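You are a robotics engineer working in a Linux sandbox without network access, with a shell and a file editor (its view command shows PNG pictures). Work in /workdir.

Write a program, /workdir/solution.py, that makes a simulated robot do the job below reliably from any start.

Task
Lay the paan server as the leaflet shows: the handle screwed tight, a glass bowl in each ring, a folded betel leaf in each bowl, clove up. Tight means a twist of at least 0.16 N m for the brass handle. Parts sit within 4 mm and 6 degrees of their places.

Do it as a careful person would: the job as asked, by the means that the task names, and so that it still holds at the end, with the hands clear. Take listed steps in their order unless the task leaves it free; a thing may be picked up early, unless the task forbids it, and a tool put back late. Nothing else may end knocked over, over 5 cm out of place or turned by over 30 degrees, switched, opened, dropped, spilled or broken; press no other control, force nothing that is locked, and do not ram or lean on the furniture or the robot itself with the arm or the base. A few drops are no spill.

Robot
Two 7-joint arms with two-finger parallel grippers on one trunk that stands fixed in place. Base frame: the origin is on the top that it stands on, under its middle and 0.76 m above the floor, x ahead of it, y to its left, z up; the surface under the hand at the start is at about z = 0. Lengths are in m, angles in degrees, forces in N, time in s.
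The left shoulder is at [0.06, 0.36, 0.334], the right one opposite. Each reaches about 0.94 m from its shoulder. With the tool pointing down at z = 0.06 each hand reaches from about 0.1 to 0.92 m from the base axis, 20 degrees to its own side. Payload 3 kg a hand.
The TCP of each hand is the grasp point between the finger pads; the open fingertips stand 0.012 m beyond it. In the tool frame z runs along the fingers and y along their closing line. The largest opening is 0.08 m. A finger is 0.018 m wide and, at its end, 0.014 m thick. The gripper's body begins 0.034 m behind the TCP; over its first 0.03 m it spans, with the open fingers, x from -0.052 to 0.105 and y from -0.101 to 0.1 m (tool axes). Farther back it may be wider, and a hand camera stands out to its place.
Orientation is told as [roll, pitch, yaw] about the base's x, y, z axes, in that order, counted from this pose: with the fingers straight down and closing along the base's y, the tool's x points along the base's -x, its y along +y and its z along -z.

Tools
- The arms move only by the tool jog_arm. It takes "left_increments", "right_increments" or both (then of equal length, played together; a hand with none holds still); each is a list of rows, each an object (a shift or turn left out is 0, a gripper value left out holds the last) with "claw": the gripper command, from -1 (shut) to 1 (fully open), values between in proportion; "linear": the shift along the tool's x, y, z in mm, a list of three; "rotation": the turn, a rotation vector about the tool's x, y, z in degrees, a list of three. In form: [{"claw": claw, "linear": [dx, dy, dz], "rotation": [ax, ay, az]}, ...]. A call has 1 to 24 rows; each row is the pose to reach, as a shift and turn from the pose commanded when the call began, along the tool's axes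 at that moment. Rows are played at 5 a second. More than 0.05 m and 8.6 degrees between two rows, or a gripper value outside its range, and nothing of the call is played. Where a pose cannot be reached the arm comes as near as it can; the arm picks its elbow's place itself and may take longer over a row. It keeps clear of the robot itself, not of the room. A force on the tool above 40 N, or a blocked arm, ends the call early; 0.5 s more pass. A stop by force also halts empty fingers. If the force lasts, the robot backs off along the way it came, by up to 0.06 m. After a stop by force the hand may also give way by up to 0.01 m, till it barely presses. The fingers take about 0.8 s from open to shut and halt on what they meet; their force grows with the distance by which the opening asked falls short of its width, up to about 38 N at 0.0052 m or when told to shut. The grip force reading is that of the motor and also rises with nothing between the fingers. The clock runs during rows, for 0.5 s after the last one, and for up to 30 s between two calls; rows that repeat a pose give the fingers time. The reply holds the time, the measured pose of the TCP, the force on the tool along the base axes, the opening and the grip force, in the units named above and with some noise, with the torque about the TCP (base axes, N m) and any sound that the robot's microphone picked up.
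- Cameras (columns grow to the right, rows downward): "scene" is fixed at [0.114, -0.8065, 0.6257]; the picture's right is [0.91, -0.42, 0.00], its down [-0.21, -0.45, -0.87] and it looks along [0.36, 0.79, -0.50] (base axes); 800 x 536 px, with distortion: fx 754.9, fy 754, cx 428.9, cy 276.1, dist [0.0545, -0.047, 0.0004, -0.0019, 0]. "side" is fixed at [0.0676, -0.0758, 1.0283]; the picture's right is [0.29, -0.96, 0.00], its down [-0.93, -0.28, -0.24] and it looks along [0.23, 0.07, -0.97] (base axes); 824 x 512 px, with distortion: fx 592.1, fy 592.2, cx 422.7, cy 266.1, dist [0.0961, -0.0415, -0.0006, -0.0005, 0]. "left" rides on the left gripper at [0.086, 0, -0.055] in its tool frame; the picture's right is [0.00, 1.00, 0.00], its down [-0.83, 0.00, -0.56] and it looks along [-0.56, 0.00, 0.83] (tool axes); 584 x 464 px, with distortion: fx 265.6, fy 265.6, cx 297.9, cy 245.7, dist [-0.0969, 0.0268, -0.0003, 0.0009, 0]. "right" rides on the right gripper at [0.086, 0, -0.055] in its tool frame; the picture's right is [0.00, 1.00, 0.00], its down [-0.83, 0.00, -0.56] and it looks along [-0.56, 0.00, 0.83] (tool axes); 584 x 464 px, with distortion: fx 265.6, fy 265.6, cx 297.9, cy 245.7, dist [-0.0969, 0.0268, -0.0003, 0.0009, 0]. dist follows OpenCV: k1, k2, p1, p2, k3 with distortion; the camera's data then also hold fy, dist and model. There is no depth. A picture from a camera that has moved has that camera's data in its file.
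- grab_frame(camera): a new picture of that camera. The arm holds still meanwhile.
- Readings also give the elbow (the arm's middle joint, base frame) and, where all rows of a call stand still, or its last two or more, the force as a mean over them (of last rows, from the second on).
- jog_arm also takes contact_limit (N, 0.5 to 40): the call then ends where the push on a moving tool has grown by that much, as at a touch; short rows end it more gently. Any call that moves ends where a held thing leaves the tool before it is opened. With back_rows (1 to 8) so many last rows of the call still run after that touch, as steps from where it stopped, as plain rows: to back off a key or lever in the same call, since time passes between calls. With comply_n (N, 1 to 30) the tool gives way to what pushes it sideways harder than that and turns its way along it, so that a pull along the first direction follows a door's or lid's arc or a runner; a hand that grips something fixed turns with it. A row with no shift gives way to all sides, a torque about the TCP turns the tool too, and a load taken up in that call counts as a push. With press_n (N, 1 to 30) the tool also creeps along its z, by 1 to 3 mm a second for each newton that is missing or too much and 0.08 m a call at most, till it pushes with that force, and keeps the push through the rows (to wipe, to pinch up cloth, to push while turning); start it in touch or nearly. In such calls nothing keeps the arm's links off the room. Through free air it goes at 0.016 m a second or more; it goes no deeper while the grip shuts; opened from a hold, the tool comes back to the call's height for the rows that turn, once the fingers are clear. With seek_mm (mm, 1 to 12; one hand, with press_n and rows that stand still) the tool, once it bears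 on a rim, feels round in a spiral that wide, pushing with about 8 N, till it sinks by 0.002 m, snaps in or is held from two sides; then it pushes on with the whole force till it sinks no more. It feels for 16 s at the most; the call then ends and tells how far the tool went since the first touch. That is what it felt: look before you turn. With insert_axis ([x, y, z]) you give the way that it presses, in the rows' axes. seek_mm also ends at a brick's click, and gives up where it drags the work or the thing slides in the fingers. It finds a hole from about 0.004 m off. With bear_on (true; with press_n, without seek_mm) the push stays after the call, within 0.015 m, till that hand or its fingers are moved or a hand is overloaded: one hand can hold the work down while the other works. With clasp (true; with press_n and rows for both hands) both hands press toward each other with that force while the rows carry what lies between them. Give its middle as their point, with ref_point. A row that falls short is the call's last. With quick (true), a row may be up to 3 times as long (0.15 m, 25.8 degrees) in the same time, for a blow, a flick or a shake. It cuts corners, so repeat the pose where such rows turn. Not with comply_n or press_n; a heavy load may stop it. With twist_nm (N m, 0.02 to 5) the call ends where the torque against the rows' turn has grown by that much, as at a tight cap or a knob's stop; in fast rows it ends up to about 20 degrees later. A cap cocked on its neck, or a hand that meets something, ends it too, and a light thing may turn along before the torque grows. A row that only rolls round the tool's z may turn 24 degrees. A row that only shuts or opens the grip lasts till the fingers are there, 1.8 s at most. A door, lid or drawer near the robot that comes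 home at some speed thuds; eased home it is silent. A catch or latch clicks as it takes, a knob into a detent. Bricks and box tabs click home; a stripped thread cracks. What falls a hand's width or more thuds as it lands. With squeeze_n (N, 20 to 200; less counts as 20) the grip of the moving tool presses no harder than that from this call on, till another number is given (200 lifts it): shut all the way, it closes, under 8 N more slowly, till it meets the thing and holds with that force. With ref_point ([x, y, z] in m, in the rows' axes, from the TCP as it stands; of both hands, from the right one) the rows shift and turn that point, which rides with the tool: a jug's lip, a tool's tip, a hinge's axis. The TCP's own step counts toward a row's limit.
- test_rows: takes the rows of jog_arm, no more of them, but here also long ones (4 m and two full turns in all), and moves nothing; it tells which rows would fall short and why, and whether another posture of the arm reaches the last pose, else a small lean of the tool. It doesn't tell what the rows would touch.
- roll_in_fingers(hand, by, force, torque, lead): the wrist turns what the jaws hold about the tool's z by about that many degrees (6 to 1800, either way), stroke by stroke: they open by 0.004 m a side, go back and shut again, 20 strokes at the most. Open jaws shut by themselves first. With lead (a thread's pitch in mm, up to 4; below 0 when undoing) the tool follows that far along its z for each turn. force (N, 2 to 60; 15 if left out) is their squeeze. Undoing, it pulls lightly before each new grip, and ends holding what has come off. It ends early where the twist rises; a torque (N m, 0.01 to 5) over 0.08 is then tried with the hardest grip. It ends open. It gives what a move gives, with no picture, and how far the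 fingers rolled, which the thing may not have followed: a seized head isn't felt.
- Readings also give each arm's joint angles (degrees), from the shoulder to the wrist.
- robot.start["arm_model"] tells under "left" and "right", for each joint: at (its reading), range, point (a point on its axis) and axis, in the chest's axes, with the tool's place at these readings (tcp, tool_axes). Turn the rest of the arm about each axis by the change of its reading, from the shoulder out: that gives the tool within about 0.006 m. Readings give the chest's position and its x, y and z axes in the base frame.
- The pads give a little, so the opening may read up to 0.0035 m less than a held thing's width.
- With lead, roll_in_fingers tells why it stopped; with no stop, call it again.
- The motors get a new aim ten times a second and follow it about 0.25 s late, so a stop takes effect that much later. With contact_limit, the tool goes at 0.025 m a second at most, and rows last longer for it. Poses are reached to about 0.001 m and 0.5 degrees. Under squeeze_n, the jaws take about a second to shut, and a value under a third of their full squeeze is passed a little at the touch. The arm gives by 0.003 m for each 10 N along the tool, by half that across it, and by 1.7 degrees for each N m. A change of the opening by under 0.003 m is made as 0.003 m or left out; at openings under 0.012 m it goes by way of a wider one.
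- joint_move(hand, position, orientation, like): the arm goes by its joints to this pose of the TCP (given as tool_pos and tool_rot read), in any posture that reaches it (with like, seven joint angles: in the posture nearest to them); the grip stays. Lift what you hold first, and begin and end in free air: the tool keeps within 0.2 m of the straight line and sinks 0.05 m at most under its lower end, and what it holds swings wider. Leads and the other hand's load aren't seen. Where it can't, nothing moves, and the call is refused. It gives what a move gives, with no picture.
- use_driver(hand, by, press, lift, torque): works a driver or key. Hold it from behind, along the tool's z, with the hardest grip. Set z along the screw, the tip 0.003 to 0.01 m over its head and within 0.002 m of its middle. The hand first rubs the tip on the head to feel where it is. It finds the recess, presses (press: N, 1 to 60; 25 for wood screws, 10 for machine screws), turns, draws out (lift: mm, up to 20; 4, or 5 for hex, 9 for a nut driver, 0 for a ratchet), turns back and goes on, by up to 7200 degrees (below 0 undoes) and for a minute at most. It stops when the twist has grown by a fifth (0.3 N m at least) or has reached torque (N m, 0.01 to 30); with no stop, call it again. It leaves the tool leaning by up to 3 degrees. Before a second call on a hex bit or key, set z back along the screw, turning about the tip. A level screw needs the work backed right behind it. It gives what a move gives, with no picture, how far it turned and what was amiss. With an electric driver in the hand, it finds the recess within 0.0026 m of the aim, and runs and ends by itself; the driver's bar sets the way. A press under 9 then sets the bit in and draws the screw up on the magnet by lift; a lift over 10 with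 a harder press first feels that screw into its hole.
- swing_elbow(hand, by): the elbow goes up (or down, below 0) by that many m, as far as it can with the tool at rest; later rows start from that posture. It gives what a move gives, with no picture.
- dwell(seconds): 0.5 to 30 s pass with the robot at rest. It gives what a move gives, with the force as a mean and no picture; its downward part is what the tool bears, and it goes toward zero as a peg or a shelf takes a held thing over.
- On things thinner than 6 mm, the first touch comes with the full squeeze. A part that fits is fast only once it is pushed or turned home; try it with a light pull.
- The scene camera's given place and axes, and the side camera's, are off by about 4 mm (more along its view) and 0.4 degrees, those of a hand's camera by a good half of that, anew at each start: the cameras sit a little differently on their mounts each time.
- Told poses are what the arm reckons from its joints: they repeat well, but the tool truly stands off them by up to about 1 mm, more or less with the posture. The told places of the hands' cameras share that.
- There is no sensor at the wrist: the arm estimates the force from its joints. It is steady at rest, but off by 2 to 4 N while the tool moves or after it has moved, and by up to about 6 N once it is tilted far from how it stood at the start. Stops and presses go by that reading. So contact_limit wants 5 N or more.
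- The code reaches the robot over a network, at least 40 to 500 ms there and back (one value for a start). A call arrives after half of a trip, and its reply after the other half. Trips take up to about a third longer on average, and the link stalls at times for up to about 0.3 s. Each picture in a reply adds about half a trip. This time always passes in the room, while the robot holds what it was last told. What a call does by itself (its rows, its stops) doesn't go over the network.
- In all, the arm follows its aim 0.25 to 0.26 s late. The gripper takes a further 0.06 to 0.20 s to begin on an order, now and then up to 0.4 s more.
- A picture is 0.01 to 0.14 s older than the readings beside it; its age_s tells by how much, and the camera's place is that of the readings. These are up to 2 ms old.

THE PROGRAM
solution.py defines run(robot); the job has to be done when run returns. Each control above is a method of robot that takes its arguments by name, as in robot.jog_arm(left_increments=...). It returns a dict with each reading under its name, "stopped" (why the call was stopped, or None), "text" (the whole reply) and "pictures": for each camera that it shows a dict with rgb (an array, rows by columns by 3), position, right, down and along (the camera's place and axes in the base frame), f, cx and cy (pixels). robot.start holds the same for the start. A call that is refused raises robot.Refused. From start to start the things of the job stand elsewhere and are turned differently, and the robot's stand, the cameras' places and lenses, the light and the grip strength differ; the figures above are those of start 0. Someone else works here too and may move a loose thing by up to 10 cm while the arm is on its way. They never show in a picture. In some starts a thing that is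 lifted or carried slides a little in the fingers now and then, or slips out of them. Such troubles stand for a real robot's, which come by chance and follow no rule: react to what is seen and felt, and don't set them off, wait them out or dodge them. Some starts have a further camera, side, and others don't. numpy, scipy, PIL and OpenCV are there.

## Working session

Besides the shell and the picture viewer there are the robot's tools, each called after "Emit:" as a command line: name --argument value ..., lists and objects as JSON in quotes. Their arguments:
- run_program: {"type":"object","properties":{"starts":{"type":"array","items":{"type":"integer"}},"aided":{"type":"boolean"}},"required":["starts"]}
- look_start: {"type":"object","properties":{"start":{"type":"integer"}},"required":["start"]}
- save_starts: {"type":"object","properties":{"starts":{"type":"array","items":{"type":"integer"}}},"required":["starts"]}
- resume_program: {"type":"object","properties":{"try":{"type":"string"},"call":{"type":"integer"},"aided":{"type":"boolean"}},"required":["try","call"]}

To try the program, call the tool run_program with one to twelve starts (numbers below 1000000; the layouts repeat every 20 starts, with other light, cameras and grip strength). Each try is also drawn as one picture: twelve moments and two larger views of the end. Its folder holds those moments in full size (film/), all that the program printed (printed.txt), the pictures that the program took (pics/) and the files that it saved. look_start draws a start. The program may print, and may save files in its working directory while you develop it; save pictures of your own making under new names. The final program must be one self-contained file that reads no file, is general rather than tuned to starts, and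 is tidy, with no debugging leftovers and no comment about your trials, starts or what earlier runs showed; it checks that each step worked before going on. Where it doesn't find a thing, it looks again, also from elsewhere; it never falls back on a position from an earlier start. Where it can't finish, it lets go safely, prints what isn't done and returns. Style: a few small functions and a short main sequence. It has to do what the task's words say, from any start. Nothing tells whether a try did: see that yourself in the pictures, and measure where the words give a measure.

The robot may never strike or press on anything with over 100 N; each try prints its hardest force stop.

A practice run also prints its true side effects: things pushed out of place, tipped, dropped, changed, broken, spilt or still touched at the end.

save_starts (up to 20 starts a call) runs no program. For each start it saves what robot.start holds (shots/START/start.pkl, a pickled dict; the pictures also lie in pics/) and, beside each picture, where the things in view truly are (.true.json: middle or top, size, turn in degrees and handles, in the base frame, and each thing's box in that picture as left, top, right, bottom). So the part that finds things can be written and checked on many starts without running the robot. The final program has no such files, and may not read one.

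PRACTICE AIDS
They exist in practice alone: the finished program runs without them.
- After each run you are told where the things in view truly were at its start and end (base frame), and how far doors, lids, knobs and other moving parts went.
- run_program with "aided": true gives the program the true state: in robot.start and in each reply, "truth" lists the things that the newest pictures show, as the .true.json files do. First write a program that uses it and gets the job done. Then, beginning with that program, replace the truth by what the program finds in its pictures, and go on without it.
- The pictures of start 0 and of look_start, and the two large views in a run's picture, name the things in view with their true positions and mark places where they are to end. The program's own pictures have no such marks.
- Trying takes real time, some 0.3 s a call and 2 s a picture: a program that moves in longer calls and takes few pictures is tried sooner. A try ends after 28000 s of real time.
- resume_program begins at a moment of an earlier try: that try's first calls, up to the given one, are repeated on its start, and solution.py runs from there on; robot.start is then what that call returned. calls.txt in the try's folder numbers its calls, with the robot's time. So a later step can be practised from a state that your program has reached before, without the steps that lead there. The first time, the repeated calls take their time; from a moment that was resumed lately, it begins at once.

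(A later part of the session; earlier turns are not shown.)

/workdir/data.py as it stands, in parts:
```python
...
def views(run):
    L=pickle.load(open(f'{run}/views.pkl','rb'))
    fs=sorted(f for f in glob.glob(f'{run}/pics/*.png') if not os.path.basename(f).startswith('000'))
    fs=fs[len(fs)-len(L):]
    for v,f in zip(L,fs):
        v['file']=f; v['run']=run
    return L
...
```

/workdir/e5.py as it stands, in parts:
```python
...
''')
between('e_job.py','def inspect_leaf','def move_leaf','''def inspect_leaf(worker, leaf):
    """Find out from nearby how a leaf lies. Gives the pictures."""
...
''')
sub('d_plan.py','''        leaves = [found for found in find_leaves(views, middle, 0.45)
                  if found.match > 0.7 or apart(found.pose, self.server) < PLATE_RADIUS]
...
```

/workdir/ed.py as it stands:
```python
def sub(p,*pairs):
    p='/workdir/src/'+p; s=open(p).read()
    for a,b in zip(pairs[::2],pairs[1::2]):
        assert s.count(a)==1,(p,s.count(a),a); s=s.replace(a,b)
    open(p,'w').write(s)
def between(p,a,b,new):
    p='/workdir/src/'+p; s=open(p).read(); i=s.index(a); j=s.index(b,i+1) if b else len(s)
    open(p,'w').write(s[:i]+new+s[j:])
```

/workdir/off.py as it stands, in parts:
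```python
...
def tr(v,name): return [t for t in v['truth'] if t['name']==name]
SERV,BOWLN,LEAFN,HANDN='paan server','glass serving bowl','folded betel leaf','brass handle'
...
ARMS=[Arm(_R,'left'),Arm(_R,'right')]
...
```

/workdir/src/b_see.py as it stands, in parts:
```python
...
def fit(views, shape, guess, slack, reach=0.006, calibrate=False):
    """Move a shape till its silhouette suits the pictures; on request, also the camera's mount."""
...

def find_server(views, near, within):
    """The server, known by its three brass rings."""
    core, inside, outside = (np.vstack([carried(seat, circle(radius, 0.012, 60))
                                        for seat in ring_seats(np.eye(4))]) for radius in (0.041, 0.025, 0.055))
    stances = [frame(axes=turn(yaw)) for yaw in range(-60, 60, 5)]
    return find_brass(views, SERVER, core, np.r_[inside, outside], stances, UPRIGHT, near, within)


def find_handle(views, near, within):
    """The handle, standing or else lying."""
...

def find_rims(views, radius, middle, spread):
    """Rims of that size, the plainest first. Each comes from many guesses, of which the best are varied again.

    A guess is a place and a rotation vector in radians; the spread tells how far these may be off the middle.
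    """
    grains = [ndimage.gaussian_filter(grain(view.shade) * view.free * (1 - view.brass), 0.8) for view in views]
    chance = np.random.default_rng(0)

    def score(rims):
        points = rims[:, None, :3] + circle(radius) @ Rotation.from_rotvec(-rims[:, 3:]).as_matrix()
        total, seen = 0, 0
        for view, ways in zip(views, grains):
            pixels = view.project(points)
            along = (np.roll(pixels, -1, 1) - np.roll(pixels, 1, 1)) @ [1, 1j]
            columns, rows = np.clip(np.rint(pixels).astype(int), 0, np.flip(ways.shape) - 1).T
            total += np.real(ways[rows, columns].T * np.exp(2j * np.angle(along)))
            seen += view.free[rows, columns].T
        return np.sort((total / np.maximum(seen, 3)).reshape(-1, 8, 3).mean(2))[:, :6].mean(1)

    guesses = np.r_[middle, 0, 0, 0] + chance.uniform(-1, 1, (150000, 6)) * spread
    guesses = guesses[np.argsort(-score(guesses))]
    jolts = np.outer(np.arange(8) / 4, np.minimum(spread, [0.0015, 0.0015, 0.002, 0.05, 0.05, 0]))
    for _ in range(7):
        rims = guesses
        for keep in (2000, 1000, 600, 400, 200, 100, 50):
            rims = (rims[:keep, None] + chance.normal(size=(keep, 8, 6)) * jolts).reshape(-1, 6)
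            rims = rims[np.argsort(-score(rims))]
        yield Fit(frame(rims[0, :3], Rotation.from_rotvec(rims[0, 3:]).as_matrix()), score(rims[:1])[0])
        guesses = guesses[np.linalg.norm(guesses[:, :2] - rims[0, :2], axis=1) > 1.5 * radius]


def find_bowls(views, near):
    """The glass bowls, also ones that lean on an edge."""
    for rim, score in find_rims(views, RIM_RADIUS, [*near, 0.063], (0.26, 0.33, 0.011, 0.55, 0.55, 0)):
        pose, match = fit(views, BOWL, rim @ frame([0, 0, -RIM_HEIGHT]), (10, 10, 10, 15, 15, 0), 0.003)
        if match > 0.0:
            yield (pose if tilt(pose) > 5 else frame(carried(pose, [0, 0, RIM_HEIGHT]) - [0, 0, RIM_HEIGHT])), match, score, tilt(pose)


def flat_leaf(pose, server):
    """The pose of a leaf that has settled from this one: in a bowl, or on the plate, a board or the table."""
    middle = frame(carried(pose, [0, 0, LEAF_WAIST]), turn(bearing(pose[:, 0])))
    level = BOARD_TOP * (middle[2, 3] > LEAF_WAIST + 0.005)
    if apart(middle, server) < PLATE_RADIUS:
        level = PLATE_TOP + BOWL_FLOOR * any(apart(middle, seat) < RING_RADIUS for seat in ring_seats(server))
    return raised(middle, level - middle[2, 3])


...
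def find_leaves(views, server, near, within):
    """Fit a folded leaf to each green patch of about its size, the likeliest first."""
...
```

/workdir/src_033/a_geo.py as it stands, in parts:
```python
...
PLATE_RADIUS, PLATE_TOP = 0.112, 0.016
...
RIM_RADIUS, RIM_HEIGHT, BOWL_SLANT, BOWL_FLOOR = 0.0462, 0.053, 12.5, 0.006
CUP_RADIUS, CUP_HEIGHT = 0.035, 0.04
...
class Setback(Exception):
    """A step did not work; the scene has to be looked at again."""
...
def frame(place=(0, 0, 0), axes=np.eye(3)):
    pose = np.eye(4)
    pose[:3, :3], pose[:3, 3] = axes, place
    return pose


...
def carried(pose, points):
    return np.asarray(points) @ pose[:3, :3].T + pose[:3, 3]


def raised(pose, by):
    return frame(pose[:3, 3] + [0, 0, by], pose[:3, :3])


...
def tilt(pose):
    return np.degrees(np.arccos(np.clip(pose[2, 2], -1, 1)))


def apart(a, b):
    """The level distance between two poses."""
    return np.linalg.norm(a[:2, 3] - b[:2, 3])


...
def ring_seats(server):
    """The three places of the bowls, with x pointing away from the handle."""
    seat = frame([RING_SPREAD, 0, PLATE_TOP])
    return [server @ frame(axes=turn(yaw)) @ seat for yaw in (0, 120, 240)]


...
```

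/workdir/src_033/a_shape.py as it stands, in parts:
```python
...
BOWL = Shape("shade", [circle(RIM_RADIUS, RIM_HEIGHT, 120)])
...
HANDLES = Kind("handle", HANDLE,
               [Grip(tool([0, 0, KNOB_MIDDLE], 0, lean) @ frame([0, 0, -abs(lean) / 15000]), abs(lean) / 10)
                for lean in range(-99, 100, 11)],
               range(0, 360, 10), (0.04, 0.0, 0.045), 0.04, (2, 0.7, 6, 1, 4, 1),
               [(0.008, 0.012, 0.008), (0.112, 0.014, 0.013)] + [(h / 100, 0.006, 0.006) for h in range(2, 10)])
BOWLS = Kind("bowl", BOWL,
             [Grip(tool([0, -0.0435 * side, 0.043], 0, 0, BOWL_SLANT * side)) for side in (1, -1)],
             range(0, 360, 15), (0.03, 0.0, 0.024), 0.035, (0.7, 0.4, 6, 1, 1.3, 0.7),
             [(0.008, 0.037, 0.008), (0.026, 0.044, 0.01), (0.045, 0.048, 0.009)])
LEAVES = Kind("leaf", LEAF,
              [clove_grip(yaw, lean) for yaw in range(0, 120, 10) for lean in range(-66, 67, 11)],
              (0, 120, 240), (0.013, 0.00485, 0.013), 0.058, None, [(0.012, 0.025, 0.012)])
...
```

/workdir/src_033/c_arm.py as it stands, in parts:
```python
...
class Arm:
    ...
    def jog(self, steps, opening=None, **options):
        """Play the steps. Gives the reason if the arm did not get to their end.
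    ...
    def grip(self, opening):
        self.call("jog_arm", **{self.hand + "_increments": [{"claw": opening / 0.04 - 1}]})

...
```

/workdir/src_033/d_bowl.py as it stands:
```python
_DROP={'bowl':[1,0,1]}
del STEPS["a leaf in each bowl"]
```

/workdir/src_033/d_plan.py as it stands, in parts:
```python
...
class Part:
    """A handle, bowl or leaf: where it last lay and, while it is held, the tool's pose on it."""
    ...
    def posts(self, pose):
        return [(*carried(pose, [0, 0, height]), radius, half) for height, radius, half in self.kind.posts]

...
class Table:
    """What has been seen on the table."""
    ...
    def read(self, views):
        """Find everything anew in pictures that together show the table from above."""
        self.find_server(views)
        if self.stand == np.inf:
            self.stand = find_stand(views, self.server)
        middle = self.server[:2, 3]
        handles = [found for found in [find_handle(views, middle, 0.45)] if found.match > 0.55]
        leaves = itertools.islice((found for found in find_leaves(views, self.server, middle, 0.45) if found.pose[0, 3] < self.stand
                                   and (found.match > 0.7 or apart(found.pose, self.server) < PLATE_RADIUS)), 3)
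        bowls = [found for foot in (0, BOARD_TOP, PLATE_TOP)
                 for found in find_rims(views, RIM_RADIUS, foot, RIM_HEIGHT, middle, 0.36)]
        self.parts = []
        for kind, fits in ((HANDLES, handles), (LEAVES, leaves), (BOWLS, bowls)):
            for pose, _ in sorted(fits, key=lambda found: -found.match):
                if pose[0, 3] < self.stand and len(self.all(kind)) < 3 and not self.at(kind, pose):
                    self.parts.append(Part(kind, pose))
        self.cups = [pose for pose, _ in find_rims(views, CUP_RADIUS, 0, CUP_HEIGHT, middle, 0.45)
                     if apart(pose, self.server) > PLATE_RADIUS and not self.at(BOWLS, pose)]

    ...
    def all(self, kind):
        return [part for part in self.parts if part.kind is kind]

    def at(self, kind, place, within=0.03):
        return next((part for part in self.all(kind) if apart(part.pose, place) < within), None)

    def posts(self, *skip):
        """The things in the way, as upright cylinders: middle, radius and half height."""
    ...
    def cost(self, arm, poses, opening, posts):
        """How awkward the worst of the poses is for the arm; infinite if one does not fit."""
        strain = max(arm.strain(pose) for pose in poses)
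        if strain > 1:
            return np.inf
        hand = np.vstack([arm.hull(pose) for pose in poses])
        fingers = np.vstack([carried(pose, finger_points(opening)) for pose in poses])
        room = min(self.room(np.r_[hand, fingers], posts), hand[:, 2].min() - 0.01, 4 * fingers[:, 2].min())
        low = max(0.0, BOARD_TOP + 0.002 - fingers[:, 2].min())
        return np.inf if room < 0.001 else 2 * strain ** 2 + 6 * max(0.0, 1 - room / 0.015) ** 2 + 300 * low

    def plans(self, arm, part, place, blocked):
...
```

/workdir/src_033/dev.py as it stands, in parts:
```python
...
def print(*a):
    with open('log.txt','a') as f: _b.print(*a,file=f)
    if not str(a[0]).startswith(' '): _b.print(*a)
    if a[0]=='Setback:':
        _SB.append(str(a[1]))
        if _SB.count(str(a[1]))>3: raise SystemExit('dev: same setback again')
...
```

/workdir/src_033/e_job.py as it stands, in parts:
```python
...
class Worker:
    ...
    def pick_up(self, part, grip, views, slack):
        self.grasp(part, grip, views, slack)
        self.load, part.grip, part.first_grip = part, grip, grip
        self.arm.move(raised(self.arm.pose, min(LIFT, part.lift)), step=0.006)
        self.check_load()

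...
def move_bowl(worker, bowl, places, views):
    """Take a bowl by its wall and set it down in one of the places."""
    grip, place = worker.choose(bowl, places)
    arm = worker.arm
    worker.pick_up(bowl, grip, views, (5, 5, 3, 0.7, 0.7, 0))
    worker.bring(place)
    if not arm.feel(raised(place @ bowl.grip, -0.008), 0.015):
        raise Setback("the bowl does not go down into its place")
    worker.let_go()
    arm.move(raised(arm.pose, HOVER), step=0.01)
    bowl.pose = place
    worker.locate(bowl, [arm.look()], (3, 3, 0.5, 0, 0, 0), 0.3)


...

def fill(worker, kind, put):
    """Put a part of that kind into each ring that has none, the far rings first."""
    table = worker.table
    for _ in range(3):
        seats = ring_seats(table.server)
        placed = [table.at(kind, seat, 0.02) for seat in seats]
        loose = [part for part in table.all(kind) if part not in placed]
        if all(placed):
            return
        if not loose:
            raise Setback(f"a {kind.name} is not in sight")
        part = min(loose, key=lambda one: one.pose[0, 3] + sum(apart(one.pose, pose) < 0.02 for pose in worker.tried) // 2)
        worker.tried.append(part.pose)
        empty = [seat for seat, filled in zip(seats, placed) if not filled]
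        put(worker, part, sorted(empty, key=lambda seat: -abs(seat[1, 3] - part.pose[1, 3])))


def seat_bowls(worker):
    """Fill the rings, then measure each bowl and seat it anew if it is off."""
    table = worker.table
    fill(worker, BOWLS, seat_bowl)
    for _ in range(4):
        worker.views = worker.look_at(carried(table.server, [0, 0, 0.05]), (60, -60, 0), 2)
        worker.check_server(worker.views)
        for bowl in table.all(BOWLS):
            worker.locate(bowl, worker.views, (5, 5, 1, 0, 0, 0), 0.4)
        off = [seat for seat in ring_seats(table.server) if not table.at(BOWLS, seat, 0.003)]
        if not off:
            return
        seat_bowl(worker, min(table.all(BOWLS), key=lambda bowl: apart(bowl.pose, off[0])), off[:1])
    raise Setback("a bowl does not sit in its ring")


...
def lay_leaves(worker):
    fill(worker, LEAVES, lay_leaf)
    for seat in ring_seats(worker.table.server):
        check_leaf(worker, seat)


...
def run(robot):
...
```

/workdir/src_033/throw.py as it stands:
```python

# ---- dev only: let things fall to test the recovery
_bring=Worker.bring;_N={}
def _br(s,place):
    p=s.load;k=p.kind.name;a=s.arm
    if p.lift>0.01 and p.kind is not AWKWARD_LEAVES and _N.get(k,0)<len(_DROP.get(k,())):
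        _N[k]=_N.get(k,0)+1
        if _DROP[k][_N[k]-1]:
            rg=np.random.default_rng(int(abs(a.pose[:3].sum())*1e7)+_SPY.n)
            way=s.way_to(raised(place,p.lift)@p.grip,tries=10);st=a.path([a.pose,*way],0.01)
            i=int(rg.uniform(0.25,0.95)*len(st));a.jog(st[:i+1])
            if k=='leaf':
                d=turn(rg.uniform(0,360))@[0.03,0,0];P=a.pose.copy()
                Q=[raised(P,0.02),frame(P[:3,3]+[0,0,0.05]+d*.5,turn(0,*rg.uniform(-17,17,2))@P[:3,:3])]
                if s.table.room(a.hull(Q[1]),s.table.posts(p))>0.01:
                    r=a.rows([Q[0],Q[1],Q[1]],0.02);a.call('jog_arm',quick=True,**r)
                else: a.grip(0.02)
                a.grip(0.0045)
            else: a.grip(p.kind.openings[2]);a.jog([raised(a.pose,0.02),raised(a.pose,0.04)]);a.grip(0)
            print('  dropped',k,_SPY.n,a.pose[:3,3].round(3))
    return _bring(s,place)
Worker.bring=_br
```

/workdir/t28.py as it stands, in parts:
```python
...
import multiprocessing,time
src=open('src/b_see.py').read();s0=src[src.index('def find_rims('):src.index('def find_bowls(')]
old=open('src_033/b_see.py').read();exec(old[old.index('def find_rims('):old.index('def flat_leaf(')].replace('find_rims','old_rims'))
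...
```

```bash
cd /workdir && python3 - <<'E'
from ed import *
sub('b_see.py','def find_rims(views, radius, middle, spread):','def find_rims(views, radius, middle, spread, count):','(150000, 6)','(count, 6)','seen, 3)','seen, 2)',
'for keep in (2000, 1000, 600, 400, 200, 100, 50):','for keep in count // np.array([75, 150, 250, 400, 700, 1000, 1000]):')
between('b_see.py','def find_bowls(','def flat_leaf(','''def find_bowls(views, near):
    """Glass bowls, also ones that lean on an edge."""
    for rim, _ in find_rims(views, RIM_RADIUS, [*near, RIM_HEIGHT + 0.01], (0.26, 0.33, 0.011, 0.55, 0.55, 0), 150000):
        pose, match = fit(views, BOWL, rim @ frame([0, 0, -RIM_HEIGHT]), (10, 10, 10, 15, 15, 0), 0.003)
        if match > 0.64:
            yield pose if tilt(pose) > 6 else frame(carried(pose, [0, 0, RIM_HEIGHT]) - [0, 0, RIM_HEIGHT])


def find_cups(views, near):
    rims = find_rims(views, CUP_RADIUS, [*near, CUP_HEIGHT], (0.3, 0.45, 0, 0, 0, 0), 30000)
    return [raised(rim, -CUP_HEIGHT) for rim, score in rims if score > 0.52]


''')
between('d_plan.py','        middle = self.server[:2, 3]\n','    def find_server(','''        middle, self.parts = self.server[:2, 3], []
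        handles = (pose for pose, match in [find_handle(views, middle, 0.45)] if match > 0.55)
        leaves = (pose for pose, match in find_leaves(views, self.server, middle, 0.45)
                  if match > 0.7 or apart(pose, self.server) < PLATE_RADIUS + 0.02)
        for kind, poses in ((HANDLES, handles), (LEAVES, leaves), (BOWLS, find_bowls(views, middle))):
            new = (pose for pose in poses if pose[0, 3] < self.stand and not self.at(kind, pose))
            for pose in itertools.islice(new, 3):
                self.parts.append(Part(kind, pose))
        self.cups = [pose for pose in find_cups(views, middle)
                     if apart(pose, self.server) > PLATE_RADIUS and not self.at(BOWLS, pose, 0.04)]

''')
sub('d_plan.py','''        return next((part for part in self.all(kind) if apart(part.pose, place) < within), None)
''','''        """A part of that kind whose top is over that place, if there is one."""
        top = frame([0, 0, kind.posts[-1][0]])
        return next((part for part in self.all(kind) if apart(part.pose @ top, place) < within), None)
''',
'''        return np.inf if room < 0.001 else 2 * strain ** 2 + 6 * max(0.0, 1 - room / 0.015) ** 2 + 300 * low
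''','''        tight, skewed = max(0.0, 1 - room / 0.015), max(0.0, abs(poses[0][2, 1]) - 0.25)
        return np.inf if room < 0.001 else 2 * strain ** 2 + 6 * tight ** 2 + 300 * low + 20 * skewed
''')
between('e_job.py','def fill(worker','def seat_bowls(','''def fill(worker, kind, put, within):
    """Put a part of that kind into each ring that has none: the far rings first, troublesome parts last."""
    table = worker.table
    for _ in range(3):
        seats = ring_seats(table.server)
        placed = [table.at(kind, seat, within) for seat in seats]
        loose = [part for part in table.all(kind) if part not in placed]
        if all(placed):
            return
        if not loose:
            raise Setback(f"a {kind.name} is not in sight")
        part = min(loose, key=lambda one: (sum(apart(one.pose, pose) < 0.02 for pose in worker.tried) // 2,
                                           apart(one.pose, table.server) > PLATE_RADIUS + 0.04, one.pose[0, 3]))
        worker.tried.append(part.pose)
        empty = [seat for seat in seats if table.at(kind, seat, RIM_RADIUS) in (None, part)]
        put(worker, part, sorted(empty, key=lambda seat: (apart(seat, part.pose) > RIM_RADIUS,
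                                                          -abs(seat[1, 3] - part.pose[1, 3]))))


''')
sub('e_job.py','fill(worker, BOWLS, seat_bowl)','fill(worker, BOWLS, seat_bowl, 0.008)','fill(worker, LEAVES, lay_leaf)','fill(worker, LEAVES, lay_leaf, 0.02)')
E
cat > t27.py <<'E'
from off import *
import multiprocessing,time
def one(run):
    vs=[v for v in views(run) if v['stack'][-2]=='survey'];vs=vs[len(vs)//4*4-4:len(vs)//4*4]
    W=[at(run,v['call']) for v in vs];T=Table(ARMS);t0=time.process_time();T.stand=tr(W[0].v,SERV)[0]['centre'][0]+0.24
    try: T.read(W)
    except Setback: return run[5:]+' no server'
    o=run[5:]+' %.0fs c%d'%(time.process_time()-t0,len(T.cups));bad=0
    for kind,nm,h in ((BOWLS,BOWLN,0.027),(LEAVES,LEAFN,0.012)):
        TT=[t for w in W for t in tr(w.v,nm)];bad|=len(T.all(kind))<3
        for p in T.all(kind):
            c=carried(p.pose,[0,0,h]);t=min(TT,key=lambda t:np.linalg.norm(c-t['centre']));e=np.linalg.norm(c-t['centre'])*1000
            o+=' %s%.1f/%.0f(%s)'%(nm[0],e,tilt(p.pose),t['tilt']);bad|=e>(3.2 if kind is BOWLS else 9) or kind is BOWLS and abs(tilt(p.pose)-t['tilt'])>5
    return o if bad else run[5:]+' ok c%d %.0fs'%(len(T.cups),time.process_time()-t0)
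runs=sorted(sum([glob.glob('runs/'+a+'*') for a in sys.argv[1:]],[]))
with multiprocessing.Pool(2) as P:
    for o in P.imap(one,runs): print(o,end=' | ' if ' ok ' in o else '\n',flush=True)
E
OMP_NUM_THREADS=1 timeout 570 python3 t27.py 033 032 030 025
```

```text
025_start60 ok c3 10s | 025_start64 ok c3 12s | 025_start66 ok c3 10s | 025_start68 ok c3 14s | 025_start69 ok c3 10s | 025_start71 ok c3 10s | 025_start74 ok c3 10s | 025_start75 ok c3 10s | 025_start76 9s c3 g3.6/0(0) g3.2/0(0) g3.3/0(0) f4.7/0(0) f5.0/0(0) f3.7/0(0)
025_start77 ok c2 10s | 025_start78 ok c3 8s | 025_start79 10s c3 g3.7/0(0) g1.1/0(0) g1.4/0(0) f4.6/0(0) f6.1/0(0) f3.8/0(0)
030_start80 ok c3 11s | 030_start82 ok c3 12s | 030_start84 ok c3 10s | 030_start88 15s c2 g1.3/0(0) g1.4/0(0) g1.7/0(0) f4.0/0(0) f4.9/0(0) f9.3/42(140)
030_start91 ok c3 17s | 030_start93 ok c3 12s | 030_start96 ok c3 10s | 030_start99 ok c3 14s | 032_start102 8s c3 g1.9/0(0) g1.6/0(0) g5.0/8(0) f3.1/0(0) f3.7/0(0) f3.5/0(0)
032_start104 8s c3 g4.3/0(0) g1.8/0(0) g4.2/0(0) f4.2/0(0) f3.6/0(0) f4.4/0(0)
032_start106 ok c3 8s | 032_start107 no server
032_start109 ok c3 8s | 032_start110 ok c3 15s | 033_start0 ok c2 9s | 033_start1 ok c3 9s | 033_start11 ok c3 9s | 033_start12 ok c3 9s | 033_start13 ok c3 11s | 033_start15 ok c3 8s | 033_start3 ok c3 9s | 033_start5 ok c3 8s | 033_start8 ok c2 8s | 033_start9 ok c3 9s | 
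```

```bash
cd /workdir && python3 - <<'E'
from ed import *
between('b_see.py','        pose, match = fit(views, BOWL, rim','def find_cups(','''        found = fit(views, BOWL, rim @ frame([0, 0, -RIM_HEIGHT]), (10, 10, 10, 15, 15, 0), 0.003)
        flat = fit(views, BOWL, frame(rim[:3, 3] - [0, 0, RIM_HEIGHT]), (10, 10, 10, 0, 0, 0), 0.003)
        if found.match > 0.64:
            yield flat.pose if tilt(found.pose) < 6 or flat.match > found.match - 0.07 else found.pose


''')
sub('e_job.py','worker.pick_up(bowl, grip, views, (5, 5, 3, 0.7, 0.7, 0))','worker.pick_up(bowl, grip, views, (5, 5, 3, 3, 3, 0) if tilt(bowl.pose) > 3 else (5, 5, 3, 0.7, 0.7, 0))')
E
OMP_NUM_THREADS=1 timeout 570 python3 t27.py 033 032_start102 032_start104 025_start76 025_start79
python3 - <<'E'
import re
s=open('/workdir/src/throw.py').read()
s=s.replace("""            i=int(rg.uniform(0.25,0.95)*len(st));a.jog(st[:i+1])
""","""            i=int(rg.uniform(0.2,0.9)*len(st));a.jog(st[:i+1])
""").replace("else: a.grip(p.kind.openings[2]);a.jog([raised(a.pose,0.02),raised(a.pose,0.04)]);a.grip(0)","else: a.jog(st[i+1:i+8] or [a.pose],a.opening+0.008);a.jog([raised(a.pose,0.02),raised(a.pose,0.04)]);a.grip(0)")
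open('/workdir/src/throw.py','w').write(s)
E
sh build.sh dev.py throw.py d_bowl.py
```

```text
025_start76 8s c3 g3.4/0(0) g3.2/0(0) g2.6/0(0) f4.7/0(0) f5.0/0(0) f3.7/0(0)
025_start79 9s c3 g3.8/0(0) g1.1/0(0) g1.5/0(0) f4.6/0(0) f6.1/0(0) f3.8/0(0)
032_start102 ok c3 8s | 032_start104 9s c3 g4.4/0(0) g2.9/0(0) g4.1/0(0) f4.2/0(0) f3.6/0(0) f4.4/0(0)
033_start0 ok c2 9s | 033_start1 ok c3 9s | 033_start11 ok c3 11s | 033_start12 ok c3 8s | 033_start13 ok c3 11s | 033_start15 ok c3 9s | 033_start3 ok c3 11s | 033_start5 ok c3 8s | 033_start8 ok c2 8s | 033_start9 ok c3 10s | 1463 ../solution.py
```

Emit:
run_program --starts '[20,22,4,8,10,12,17]' --aided true

```text
start 20: the program ran to its end; ended at 434 s after 216 calls; force stops 0; side effects: none; picture: runs/034_start20/film.png
truly, at the start (base frame, m): paan server middle [0.305, 0.005, 0.016], turned -90.0 degrees; glass serving bowl middle [0.237, 0.2, 0.035], turned -90.0 degrees; folded betel leaf middle [0.273, -0.147, 0.02], turned 110.0 degrees; glass serving bowl middle [0.355, 0.2, 0.035], turned -50.0 degrees; folded betel leaf middle [0.344, -0.209, 0.02], turned 120.0 degrees; glass serving bowl middle [0.473, 0.2, 0.035], turned -10.0 degrees; folded betel leaf middle [0.456, -0.121, 0.015], turned 156.0 degrees; brass handle middle [0.47, -0.188, 0.071], turned -90.0 degrees; lid middle [0.6, -0.43, 0.093], turned -102.0 degrees; honey jar middle [0.6, -0.43, 0.048], turned -102.0 degrees; steel cup of rock sugar middle [0.47, -0.305, 0.02], turned -90.0 degrees; leaflet middle [0.649, -0.016, 0.133], turned -88.0 degrees; steel cup of cardamom pods middle [0.415, -0.385, 0.02], turned -90.0 degrees; steel cup of fennel seeds middle [0.38, -0.3, 0.02], turned -90.0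 degrees; lid middle [0.56, -0.6, 0.059], turned -12.0 degrees; food box middle [0.56, -0.6, 0.03], turned -12.0 degrees
truly, at the end (base frame, m): paan server middle [0.305, 0.005, 0.016], turned -90.0 degrees; glass serving bowl middle [0.271, -0.05, 0.043], turned -120.0 degrees; folded betel leaf middle [0.273, -0.147, 0.02], turned 110.0 degrees; glass serving bowl middle [0.369, 0.006, 0.043], turned -51.0 degrees; folded betel leaf middle [0.344, -0.209, 0.02], turned 120.0 degrees; glass serving bowl middle [0.274, 0.059, 0.043], turned -54.0 degrees; folded betel leaf middle [0.456, -0.121, 0.015], turned 156.0 degrees; brass handle middle [0.305, 0.005, 0.082], turned -60.0 degrees; side plate middle [0.31, -0.585, 0.01], turned -90.0 degrees; napkin middle [0.31, 0.635, 0.002], its own corners [[0.233, 0.703, 0.001], [0.232, 0.697, 0.002], [0.237, 0.698, 0.003], [0.239, 0.7, 0.004]], 27% lying open; lid middle [0.56, -0.6, 0.059], turned -12.0 degrees; fresh betel leaf middle [0.399, 0.444, 0.005], its own corners [[0.341, 0.461, 0.004], [0.356, 0.402, 0.006], [0.412, 0.412, 0.005], [0.395, 0.479, 0.004]], 100% lying open; food box middle [0.56, -0.6, 0.03], turned -12.0 degrees; steel thali middle [0.37, 0.41, 0.012], turned -90.0 degrees; lid middle [0.6, -0.43, 0.093], turned -102.0 degrees; steel cup of cardamom pods middle [0.415, -0.385, 0.02], turned -90.0 degrees
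Setback: the bowl is not in the fingers
Setback: the bowl is not in the fingers
The server is laid.
END calls 216 pics 43 clock 433.8 real 468

start 22: the program crashed; ended at 528 s after 233 calls; force stops 0; side effects: none; picture: runs/034_start22/film.png
truly, at the start (base frame, m): paan server middle [0.255, 0.005, 0.016], turned -90.0 degrees; glass serving bowl middle [0.187, 0.2, 0.035], turned -90.0 degrees; folded betel leaf middle [0.179, -0.161, 0.02], turned 101.0 degrees; glass serving bowl middle [0.305, 0.2, 0.035], turned -50.0 degrees; folded betel leaf middle [0.335, -0.215, 0.02], turned 84.0 degrees; glass serving bowl middle [0.423, 0.2, 0.035], turned -10.0 degrees; folded betel leaf middle [0.359, -0.153, 0.02], turned -4.0 degrees; brass handle middle [0.42, -0.188, 0.071], turned -90.0 degrees; lid middle [0.55, -0.43, 0.093], turned -102.0 degrees; leaflet middle [0.595, -0.021, 0.133], turned -91.0 degrees; lid middle [0.51, -0.6, 0.059], turned -12.0 degrees; honey jar middle [0.55, -0.43, 0.048], turned -102.0 degrees; food box middle [0.51, -0.6, 0.03], turned -12.0 degrees; steel cup of cardamom pods middle [0.365, -0.385, 0.02], turned -90.0 degrees; steel cup of rock sugar middle [0.42, -0.305, 0.02], turned -90.0 degrees; side plate middle [0.26, -0.585, 0.01], turned -90.0 degrees
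truly, at the end (base frame, m): paan server middle [0.256, 0.004, 0.016], turned -90.0 degrees; glass serving bowl middle [0.164, 0.039, 0.055], turned -95.0 degrees; folded betel leaf middle [0.179, -0.161, 0.02], turned 101.0 degrees; glass serving bowl middle [0.224, -0.051, 0.043], turned -65.0 degrees; folded betel leaf middle [0.335, -0.215, 0.02], turned 84.0 degrees; glass serving bowl middle [0.318, 0.006, 0.043], turned -20.0 degrees; folded betel leaf middle [0.359, -0.153, 0.02], turned -4.0 degrees; brass handle middle [0.256, 0.004, 0.082], turned -50.0 degrees; leaflet middle [0.595, -0.021, 0.133], turned -91.0 degrees; lid middle [0.51, -0.6, 0.059], turned -12.0 degrees; side plate middle [0.26, -0.585, 0.01], turned -90.0 degrees; glass bowl middle [0.604, 0.259, 0.027], turned 0.0 degrees; food box middle [0.51, -0.6, 0.03], turned -12.0 degrees; bowl board middle [0.305, 0.2, 0.004], turned -90.0 degrees; folded betel leaf piece middle [0.599, 0.26, 0.011], its own corners [[0.592, 0.247, 0.011], [0.592, 0.248, 0.014], [0.612, 0.272, 0.017], [0.615, 0.271, 0.016]], 51% lying open; lid middle [0.55, -0.43, 0.093], turned -102.0 degrees
Setback: the bowl is not in the fingers
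Setback: the bowl is not in the fingers
Setback: a bowl is not in sight
Setback: a bowl is not in sight
Setback: a bowl is not in sight
Setback: a bowl is not in sight
dev: same setback again

start 4: the program ran to its end; ended at 646 s after 279 calls; force stops 0; side effects: none; picture: runs/034_start4/film.png
truly, at the start (base frame, m): paan server middle [0.255, 0.055, 0.016], turned -90.0 degrees; glass serving bowl middle [0.187, 0.25, 0.035], turned -90.0 degrees; folded betel leaf middle [0.161, -0.114, 0.02], turned 122.0 degrees; glass serving bowl middle [0.305, 0.25, 0.035], turned -50.0 degrees; folded betel leaf middle [0.254, -0.109, 0.02], turned -151.0 degrees; glass serving bowl middle [0.423, 0.25, 0.035], turned -10.0 degrees; folded betel leaf middle [0.357, -0.151, 0.02], turned -176.0 degrees; brass handle middle [0.417, -0.132, 0.071], turned -89.0 degrees; lid middle [0.55, -0.38, 0.093], turned -102.0 degrees; leaflet middle [0.6, 0.012, 0.133], turned -90.0 degrees; honey jar middle [0.55, -0.38, 0.048], turned -102.0 degrees; steel cup of rock sugar middle [0.42, -0.255, 0.02], turned -90.0 degrees; steel cup of cardamom pods middle [0.365, -0.335, 0.02], turned -90.0 degrees; steel cup of fennel seeds middle [0.33, -0.25, 0.02], turned -90.0 degrees; lid middle [0.51, -0.55, 0.059], turned -12.0 degrees; food box middle [0.51, -0.55, 0.03], turned -12.0 degrees
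truly, at the end (base frame, m): paan server middle [0.255, 0.055, 0.016], turned -90.0 degrees; glass serving bowl middle [0.221, 0.001, 0.043], turned -96.0 degrees; folded betel leaf middle [0.16, -0.115, 0.02], turned 123.0 degrees; glass serving bowl middle [0.319, 0.055, 0.043], turned -28.0 degrees; folded betel leaf middle [0.254, -0.109, 0.02], turned -151.0 degrees; glass serving bowl middle [0.222, 0.11, 0.043], turned 10.0 degrees; folded betel leaf middle [0.357, -0.151, 0.02], turned -176.0 degrees; brass handle middle [0.255, 0.055, 0.082], turned -83.0 degrees; lid middle [0.51, -0.55, 0.059], turned -12.0 degrees; side plate middle [0.26, -0.535, 0.01], turned -90.0 degrees; napkin middle [0.26, 0.685, 0.002], its own corners [[0.183, 0.753, 0.001], [0.182, 0.747, 0.002], [0.187, 0.748, 0.003], [0.189, 0.75, 0.004]], 27% lying open; water jug middle [0.59, 0.66, 0.105], turned -125.0 degrees; fresh betel leaf middle [0.349, 0.494, 0.005], its own corners [[0.291, 0.511, 0.004], [0.306, 0.452, 0.006], [0.362, 0.462, 0.005], [0.345, 0.529, 0.004]], 100% lying open; food box middle [0.51, -0.55, 0.03], turned -12.0 degrees; steel thali middle [0.32, 0.46, 0.012], turned -90.0 degrees; fresh betel leaf middle [0.271, 0.455, 0.005], its own corners [[0.247, 0.398, 0.004], [0.305, 0.404, 0.005], [0.274, 0.52, 0.004], [0.271, 0.52, 0.004]], 100% lying open
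Setback: the right hand did not get there (stopped in row 4 (right hand): the held thing left the tool; the commanded pose is now the measured one)
Setback: the handle is not in the fingers
Setback: the bowl is not in the fingers
Setback: the bowl is not in the fingers
The server is laid.
END calls 279 pics 51 clock 645.6 real 621

start 8: the program ran to its end; ended at 495 s after 244 calls; force stops 0; side effects: none; picture: runs/034_start8/film.png
truly, at the start (base frame, m): paan server middle [0.305, -0.045, 0.016], turned -90.0 degrees; glass serving bowl middle [0.237, 0.15, 0.035], turned -90.0 degrees; folded betel leaf middle [0.25, -0.269, 0.02], turned -75.0 degrees; glass serving bowl middle [0.355, 0.149, 0.035], turned -50.0 degrees; folded betel leaf middle [0.269, -0.201, 0.02], turned 153.0 degrees; glass serving bowl middle [0.473, 0.148, 0.035], turned -10.0 degrees; folded betel leaf middle [0.403, -0.269, 0.02], turned -7.0 degrees; brass handle middle [0.47, -0.238, 0.071], turned -90.0 degrees; leaflet middle [0.643, -0.08, 0.133], turned -90.0 degrees; lid middle [0.6, -0.48, 0.093], turned -102.0 degrees; steel cup of cardamom pods middle [0.415, -0.435, 0.02], turned -90.0 degrees; honey jar middle [0.6, -0.48, 0.048], turned -102.0 degrees; lid middle [0.56, -0.65, 0.059], turned -12.0 degrees; steel cup of rock sugar middle [0.47, -0.355, 0.02], turned -90.0 degrees; steel cup of fennel seeds middle [0.38, -0.35, 0.02], turned -90.0 degrees; leaf board middle [0.355, -0.238, 0.01], turned -90.0 degrees
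truly, at the end (base frame, m): paan server middle [0.304, -0.045, 0.016], turned -90.0 degrees; glass serving bowl middle [0.273, -0.1, 0.043], turned -78.0 degrees; folded betel leaf middle [0.25, -0.269, 0.02], turned -75.0 degrees; glass serving bowl middle [0.365, -0.045, 0.043], turned -79.0 degrees; folded betel leaf middle [0.269, -0.201, 0.02], turned 153.0 degrees; glass serving bowl middle [0.271, 0.01, 0.043], turned -39.0 degrees; folded betel leaf middle [0.403, -0.27, 0.02], turned -7.0 degrees; brass handle middle [0.304, -0.045, 0.082], turned -50.0 degrees; side plate middle [0.31, -0.635, 0.01], turned -90.0 degrees; lid middle [0.56, -0.65, 0.059], turned -12.0 degrees; lid middle [0.6, -0.48, 0.093], turned -102.0 degrees; steel cup of cardamom pods middle [0.415, -0.435, 0.02], turned -90.0 degrees; food box middle [0.56, -0.65, 0.03], turned -12.0 degrees; honey jar middle [0.6, -0.48, 0.048], turned -102.0 degrees; steel cup of fennel seeds middle [0.38, -0.35, 0.02], turned -90.0 degrees; steel thali middle [0.37, 0.36, 0.012], turned -90.0 degrees
Setback: the bowl is not in the fingers
Setback: the bowl is not in the fingers
Setback: the bowl has moved
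The server is laid.
END calls 244 pics 48 clock 494.6 real 513

start 10: the program crashed; ended at 611 s after 238 calls; force stops 0; side effects: none; picture: runs/034_start10/film.png
truly, at the start (base frame, m): paan server middle [0.305, 0.155, 0.016], turned -90.0 degrees; glass serving bowl middle [0.237, 0.35, 0.035], turned -90.0 degrees; folded betel leaf middle [0.199, -0.08, 0.02], turned -104.0 degrees; glass serving bowl middle [0.355, 0.35, 0.035], turned -50.0 degrees; folded betel leaf middle [0.309, -0.015, 0.02], turned 87.0 degrees; glass serving bowl middle [0.473, 0.35, 0.035], turned -10.0 degrees; folded betel leaf middle [0.182, -0.004, 0.015], turned -132.0 degrees; brass handle middle [0.472, -0.035, 0.071], turned -91.0 degrees; glass bowl middle [0.664, 0.402, 0.027], turned -1.0 degrees; folded betel leaf piece middle [0.659, 0.403, 0.011], its own corners [[0.652, 0.39, 0.011], [0.651, 0.391, 0.014], [0.672, 0.414, 0.017], [0.675, 0.414, 0.016]], 53% lying open; steel tumbler middle [0.615, 0.515, 0.049], turned -90.0 degrees; rolled betel leaf piece middle [0.658, 0.421, 0.011], its own corners [[0.646, 0.413, 0.007], [0.644, 0.414, 0.009], [0.668, 0.433, 0.017], [0.671, 0.43, 0.013]], 37% lying open; dark betel leaf piece middle [0.667, 0.403, 0.006], its own corners [[0.657, 0.386, 0.006], [0.646, 0.397, 0.006], [0.671, 0.42, 0.006], [0.685, 0.399, 0.007]], 100% lying open; pale betel leaf piece middle [0.672, 0.391, 0.005], its own corners [[0.666, 0.386, 0.005], [0.665, 0.389, 0.005], [0.676, 0.398, 0.005], [0.679, 0.396, 0.006]], 100% lying open; pointed betel leaf piece middle [0.673, 0.416, 0.009], its own corners [[0.661, 0.397, 0.005], [0.648, 0.413, 0.006], [0.692, 0.419, 0.018], [0.693, 0.418, 0.017]], 100% lying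 open; lid middle [0.6, -0.28, 0.093], turned -102.0 degrees
truly, at the end (base frame, m): paan server middle [0.305, 0.155, 0.016], turned -90.0 degrees; glass serving bowl middle [0.218, 0.27, 0.031], turned -123.0 degrees; folded betel leaf middle [0.199, -0.08, 0.02], turned -104.0 degrees; glass serving bowl middle [0.272, 0.099, 0.043], turned -125.0 degrees; folded betel leaf middle [0.309, -0.015, 0.02], turned 87.0 degrees; glass serving bowl middle [0.365, 0.153, 0.044], turned 31.0 degrees; folded betel leaf middle [0.182, -0.004, 0.015], turned -132.0 degrees; brass handle middle [0.305, 0.155, 0.082], turned -57.0 degrees; fresh betel leaf middle [0.399, 0.594, 0.005], its own corners [[0.341, 0.611, 0.004], [0.356, 0.552, 0.006], [0.412, 0.562, 0.005], [0.395, 0.629, 0.004]], 100% lying open; steel thali middle [0.37, 0.56, 0.012], turned -90.0 degrees; fresh betel leaf middle [0.321, 0.555, 0.005], its own corners [[0.297, 0.498, 0.004], [0.355, 0.504, 0.005], [0.324, 0.62, 0.004], [0.321, 0.62, 0.004]], 100% lying open; fresh betel leaf middle [0.397, 0.516, 0.005], its own corners [[0.359, 0.555, 0.005], [0.345, 0.506, 0.006], [0.402, 0.49, 0.005], [0.416, 0.537, 0.004]], 100% lying open; napkin middle [0.31, 0.785, 0.002], its own corners [[0.233, 0.853, 0.001], [0.232, 0.847, 0.002], [0.237, 0.848, 0.003], [0.239, 0.85, 0.004]], 27% lying open; side plate middle [0.31, -0.435, 0.01], turned -90.0 degrees; lid middle [0.56, -0.45, 0.059], turned -12.0 degrees; steel tumbler middle [0.615, 0.515, 0.049], turned -90.0 degrees
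Setback: the bowl is not in the fingers
Setback: neither hand can get the bowl to its place
Setback: neither hand can get the bowl to its place
Setback: the bowl is not in the fingers
Setback: neither hand can get the bowl to its place
Setback: neither hand can get the bowl to its place
dev: same setback again

start 12: the program ran to its end; ended at 553 s after 254 calls; force stops 0; side effects: none; picture: runs/034_start12/film.png
truly, at the start (base frame, m): paan server middle [0.32, 0.054, 0.016], turned -89.0 degrees; glass serving bowl middle [0.237, 0.25, 0.035], turned -90.0 degrees; folded betel leaf middle [0.181, -0.143, 0.015], turned -122.0 degrees; glass serving bowl middle [0.355, 0.25, 0.035], turned -50.0 degrees; folded betel leaf middle [0.264, -0.117, 0.02], turned 109.0 degrees; glass serving bowl middle [0.473, 0.25, 0.035], turned -10.0 degrees; folded betel leaf middle [0.347, -0.141, 0.02], turned -135.0 degrees; brass handle middle [0.47, -0.138, 0.071], turned -90.0 degrees; lid middle [0.6, -0.38, 0.093], turned -102.0 degrees; leaflet middle [0.645, 0.037, 0.133], turned -89.0 degrees; honey jar middle [0.6, -0.38, 0.048], turned -102.0 degrees; steel cup of rock sugar middle [0.47, -0.255, 0.02], turned -90.0 degrees; steel cup of cardamom pods middle [0.415, -0.335, 0.02], turned -90.0 degrees; steel cup of fennel seeds middle [0.38, -0.25, 0.02], turned -90.0 degrees; lid middle [0.56, -0.55, 0.059], turned -12.0 degrees; food box middle [0.56, -0.55, 0.03], turned -12.0 degrees
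truly, at the end (base frame, m): paan server middle [0.32, 0.054, 0.016], turned -90.0 degrees; glass serving bowl middle [0.288, -0.002, 0.043], turned -110.0 degrees; folded betel leaf middle [0.181, -0.143, 0.015], turned -122.0 degrees; glass serving bowl middle [0.384, 0.054, 0.043], turned -59.0 degrees; folded betel leaf middle [0.264, -0.117, 0.02], turned 109.0 degrees; glass serving bowl middle [0.288, 0.109, 0.043], turned -55.0 degrees; folded betel leaf middle [0.347, -0.141, 0.02], turned -135.0 degrees; brass handle middle [0.32, 0.054, 0.082], turned -103.0 degrees; side plate middle [0.31, -0.535, 0.01], turned -90.0 degrees; napkin middle [0.31, 0.685, 0.002], its own corners [[0.233, 0.753, 0.001], [0.232, 0.747, 0.002], [0.237, 0.748, 0.003], [0.239, 0.75, 0.004]], 27% lying open; lid middle [0.56, -0.55, 0.059], turned -12.0 degrees; fresh betel leaf middle [0.399, 0.494, 0.005], its own corners [[0.341, 0.511, 0.004], [0.356, 0.452, 0.006], [0.412, 0.462, 0.005], [0.395, 0.529, 0.004]], 100% lying open; steel thali middle [0.37, 0.46, 0.012], turned -90.0 degrees; fresh betel leaf middle [0.321, 0.455, 0.005], its own corners [[0.297, 0.398, 0.004], [0.355, 0.404, 0.005], [0.324, 0.52, 0.004], [0.321, 0.52, 0.004]], 100% lying open; food box middle [0.56, -0.55, 0.03], turned -12.0 degrees; fresh betel leaf middle [0.397, 0.416, 0.005], its own corners [[0.359, 0.455, 0.005], [0.345, 0.406, 0.006], [0.402, 0.39, 0.005], [0.416, 0.437, 0.004]], 100% lying open
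Setback: the right hand did not get there (stopped in row 5 (right hand): the held thing left the tool; the commanded pose is now the measured one)
Setback: the handle is not in the fingers
Setback: the bowl is not in the fingers
Setback: the bowl is not in the fingers
The server is laid.
END calls 254 pics 50 clock 552.9 real 541

start 17: the program ran to its end; ended at 514 s after 226 calls; force stops 0; side effects: none; picture: runs/034_start17/film.png
truly, at the start (base frame, m): paan server middle [0.31, -0.046, 0.016], turned -90.0 degrees; glass serving bowl middle [0.237, 0.15, 0.035], turned -90.0 degrees; folded betel leaf middle [0.245, -0.28, 0.02], turned 56.0 degrees; glass serving bowl middle [0.355, 0.15, 0.035], turned -50.0 degrees; folded betel leaf middle [0.319, -0.233, 0.02], turned -18.0 degrees; glass serving bowl middle [0.473, 0.15, 0.035], turned -10.0 degrees; folded betel leaf middle [0.419, -0.246, 0.02], turned 90.0 degrees; brass handle middle [0.47, -0.238, 0.071], turned -90.0 degrees; leaflet middle [0.651, -0.086, 0.133], turned -90.0 degrees; steel cup of cardamom pods middle [0.415, -0.435, 0.02], turned -90.0 degrees; steel cup of fennel seeds middle [0.38, -0.35, 0.02], turned -90.0 degrees; steel cup of rock sugar middle [0.47, -0.355, 0.02], turned -90.0 degrees; lid middle [0.6, -0.48, 0.093], turned -102.0 degrees; leaf board middle [0.355, -0.238, 0.01], turned -90.0 degrees; glass bowl middle [0.663, 0.19, 0.027], turned -5.0 degrees; side plate middle [0.31, -0.635, 0.01], turned -90.0 degrees
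truly, at the end (base frame, m): paan server middle [0.31, -0.046, 0.016], turned -90.0 degrees; glass serving bowl middle [0.279, -0.101, 0.043], turned -92.0 degrees; folded betel leaf middle [0.245, -0.28, 0.02], turned 56.0 degrees; glass serving bowl middle [0.374, -0.044, 0.043], turned -62.0 degrees; folded betel leaf middle [0.319, -0.233, 0.02], turned -18.0 degrees; glass serving bowl middle [0.277, 0.009, 0.043], turned 5.0 degrees; folded betel leaf middle [0.419, -0.246, 0.02], turned 90.0 degrees; brass handle middle [0.31, -0.046, 0.082], turned -69.0 degrees; side plate middle [0.31, -0.635, 0.01], turned -90.0 degrees; napkin middle [0.31, 0.585, 0.002], its own corners [[0.233, 0.653, 0.001], [0.232, 0.647, 0.002], [0.237, 0.648, 0.003], [0.239, 0.65, 0.004]], 27% lying open; lid middle [0.56, -0.65, 0.059], turned -12.0 degrees; lid middle [0.6, -0.48, 0.093], turned -102.0 degrees; steel cup of cardamom pods middle [0.415, -0.435, 0.02], turned -90.0 degrees; food box middle [0.56, -0.65, 0.03], turned -12.0 degrees; water jug middle [0.64, 0.56, 0.105], turned -125.0 degrees; fresh betel leaf middle [0.399, 0.394, 0.005], its own corners [[0.341, 0.411, 0.004], [0.356, 0.352, 0.006], [0.412, 0.362, 0.005], [0.395, 0.429, 0.004]], 100% lying open
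Setback: the bowl is not in the fingers
Setback: the bowl is not in the fingers
The server is laid.
END calls 226 pics 45 clock 513.6 real 510
```

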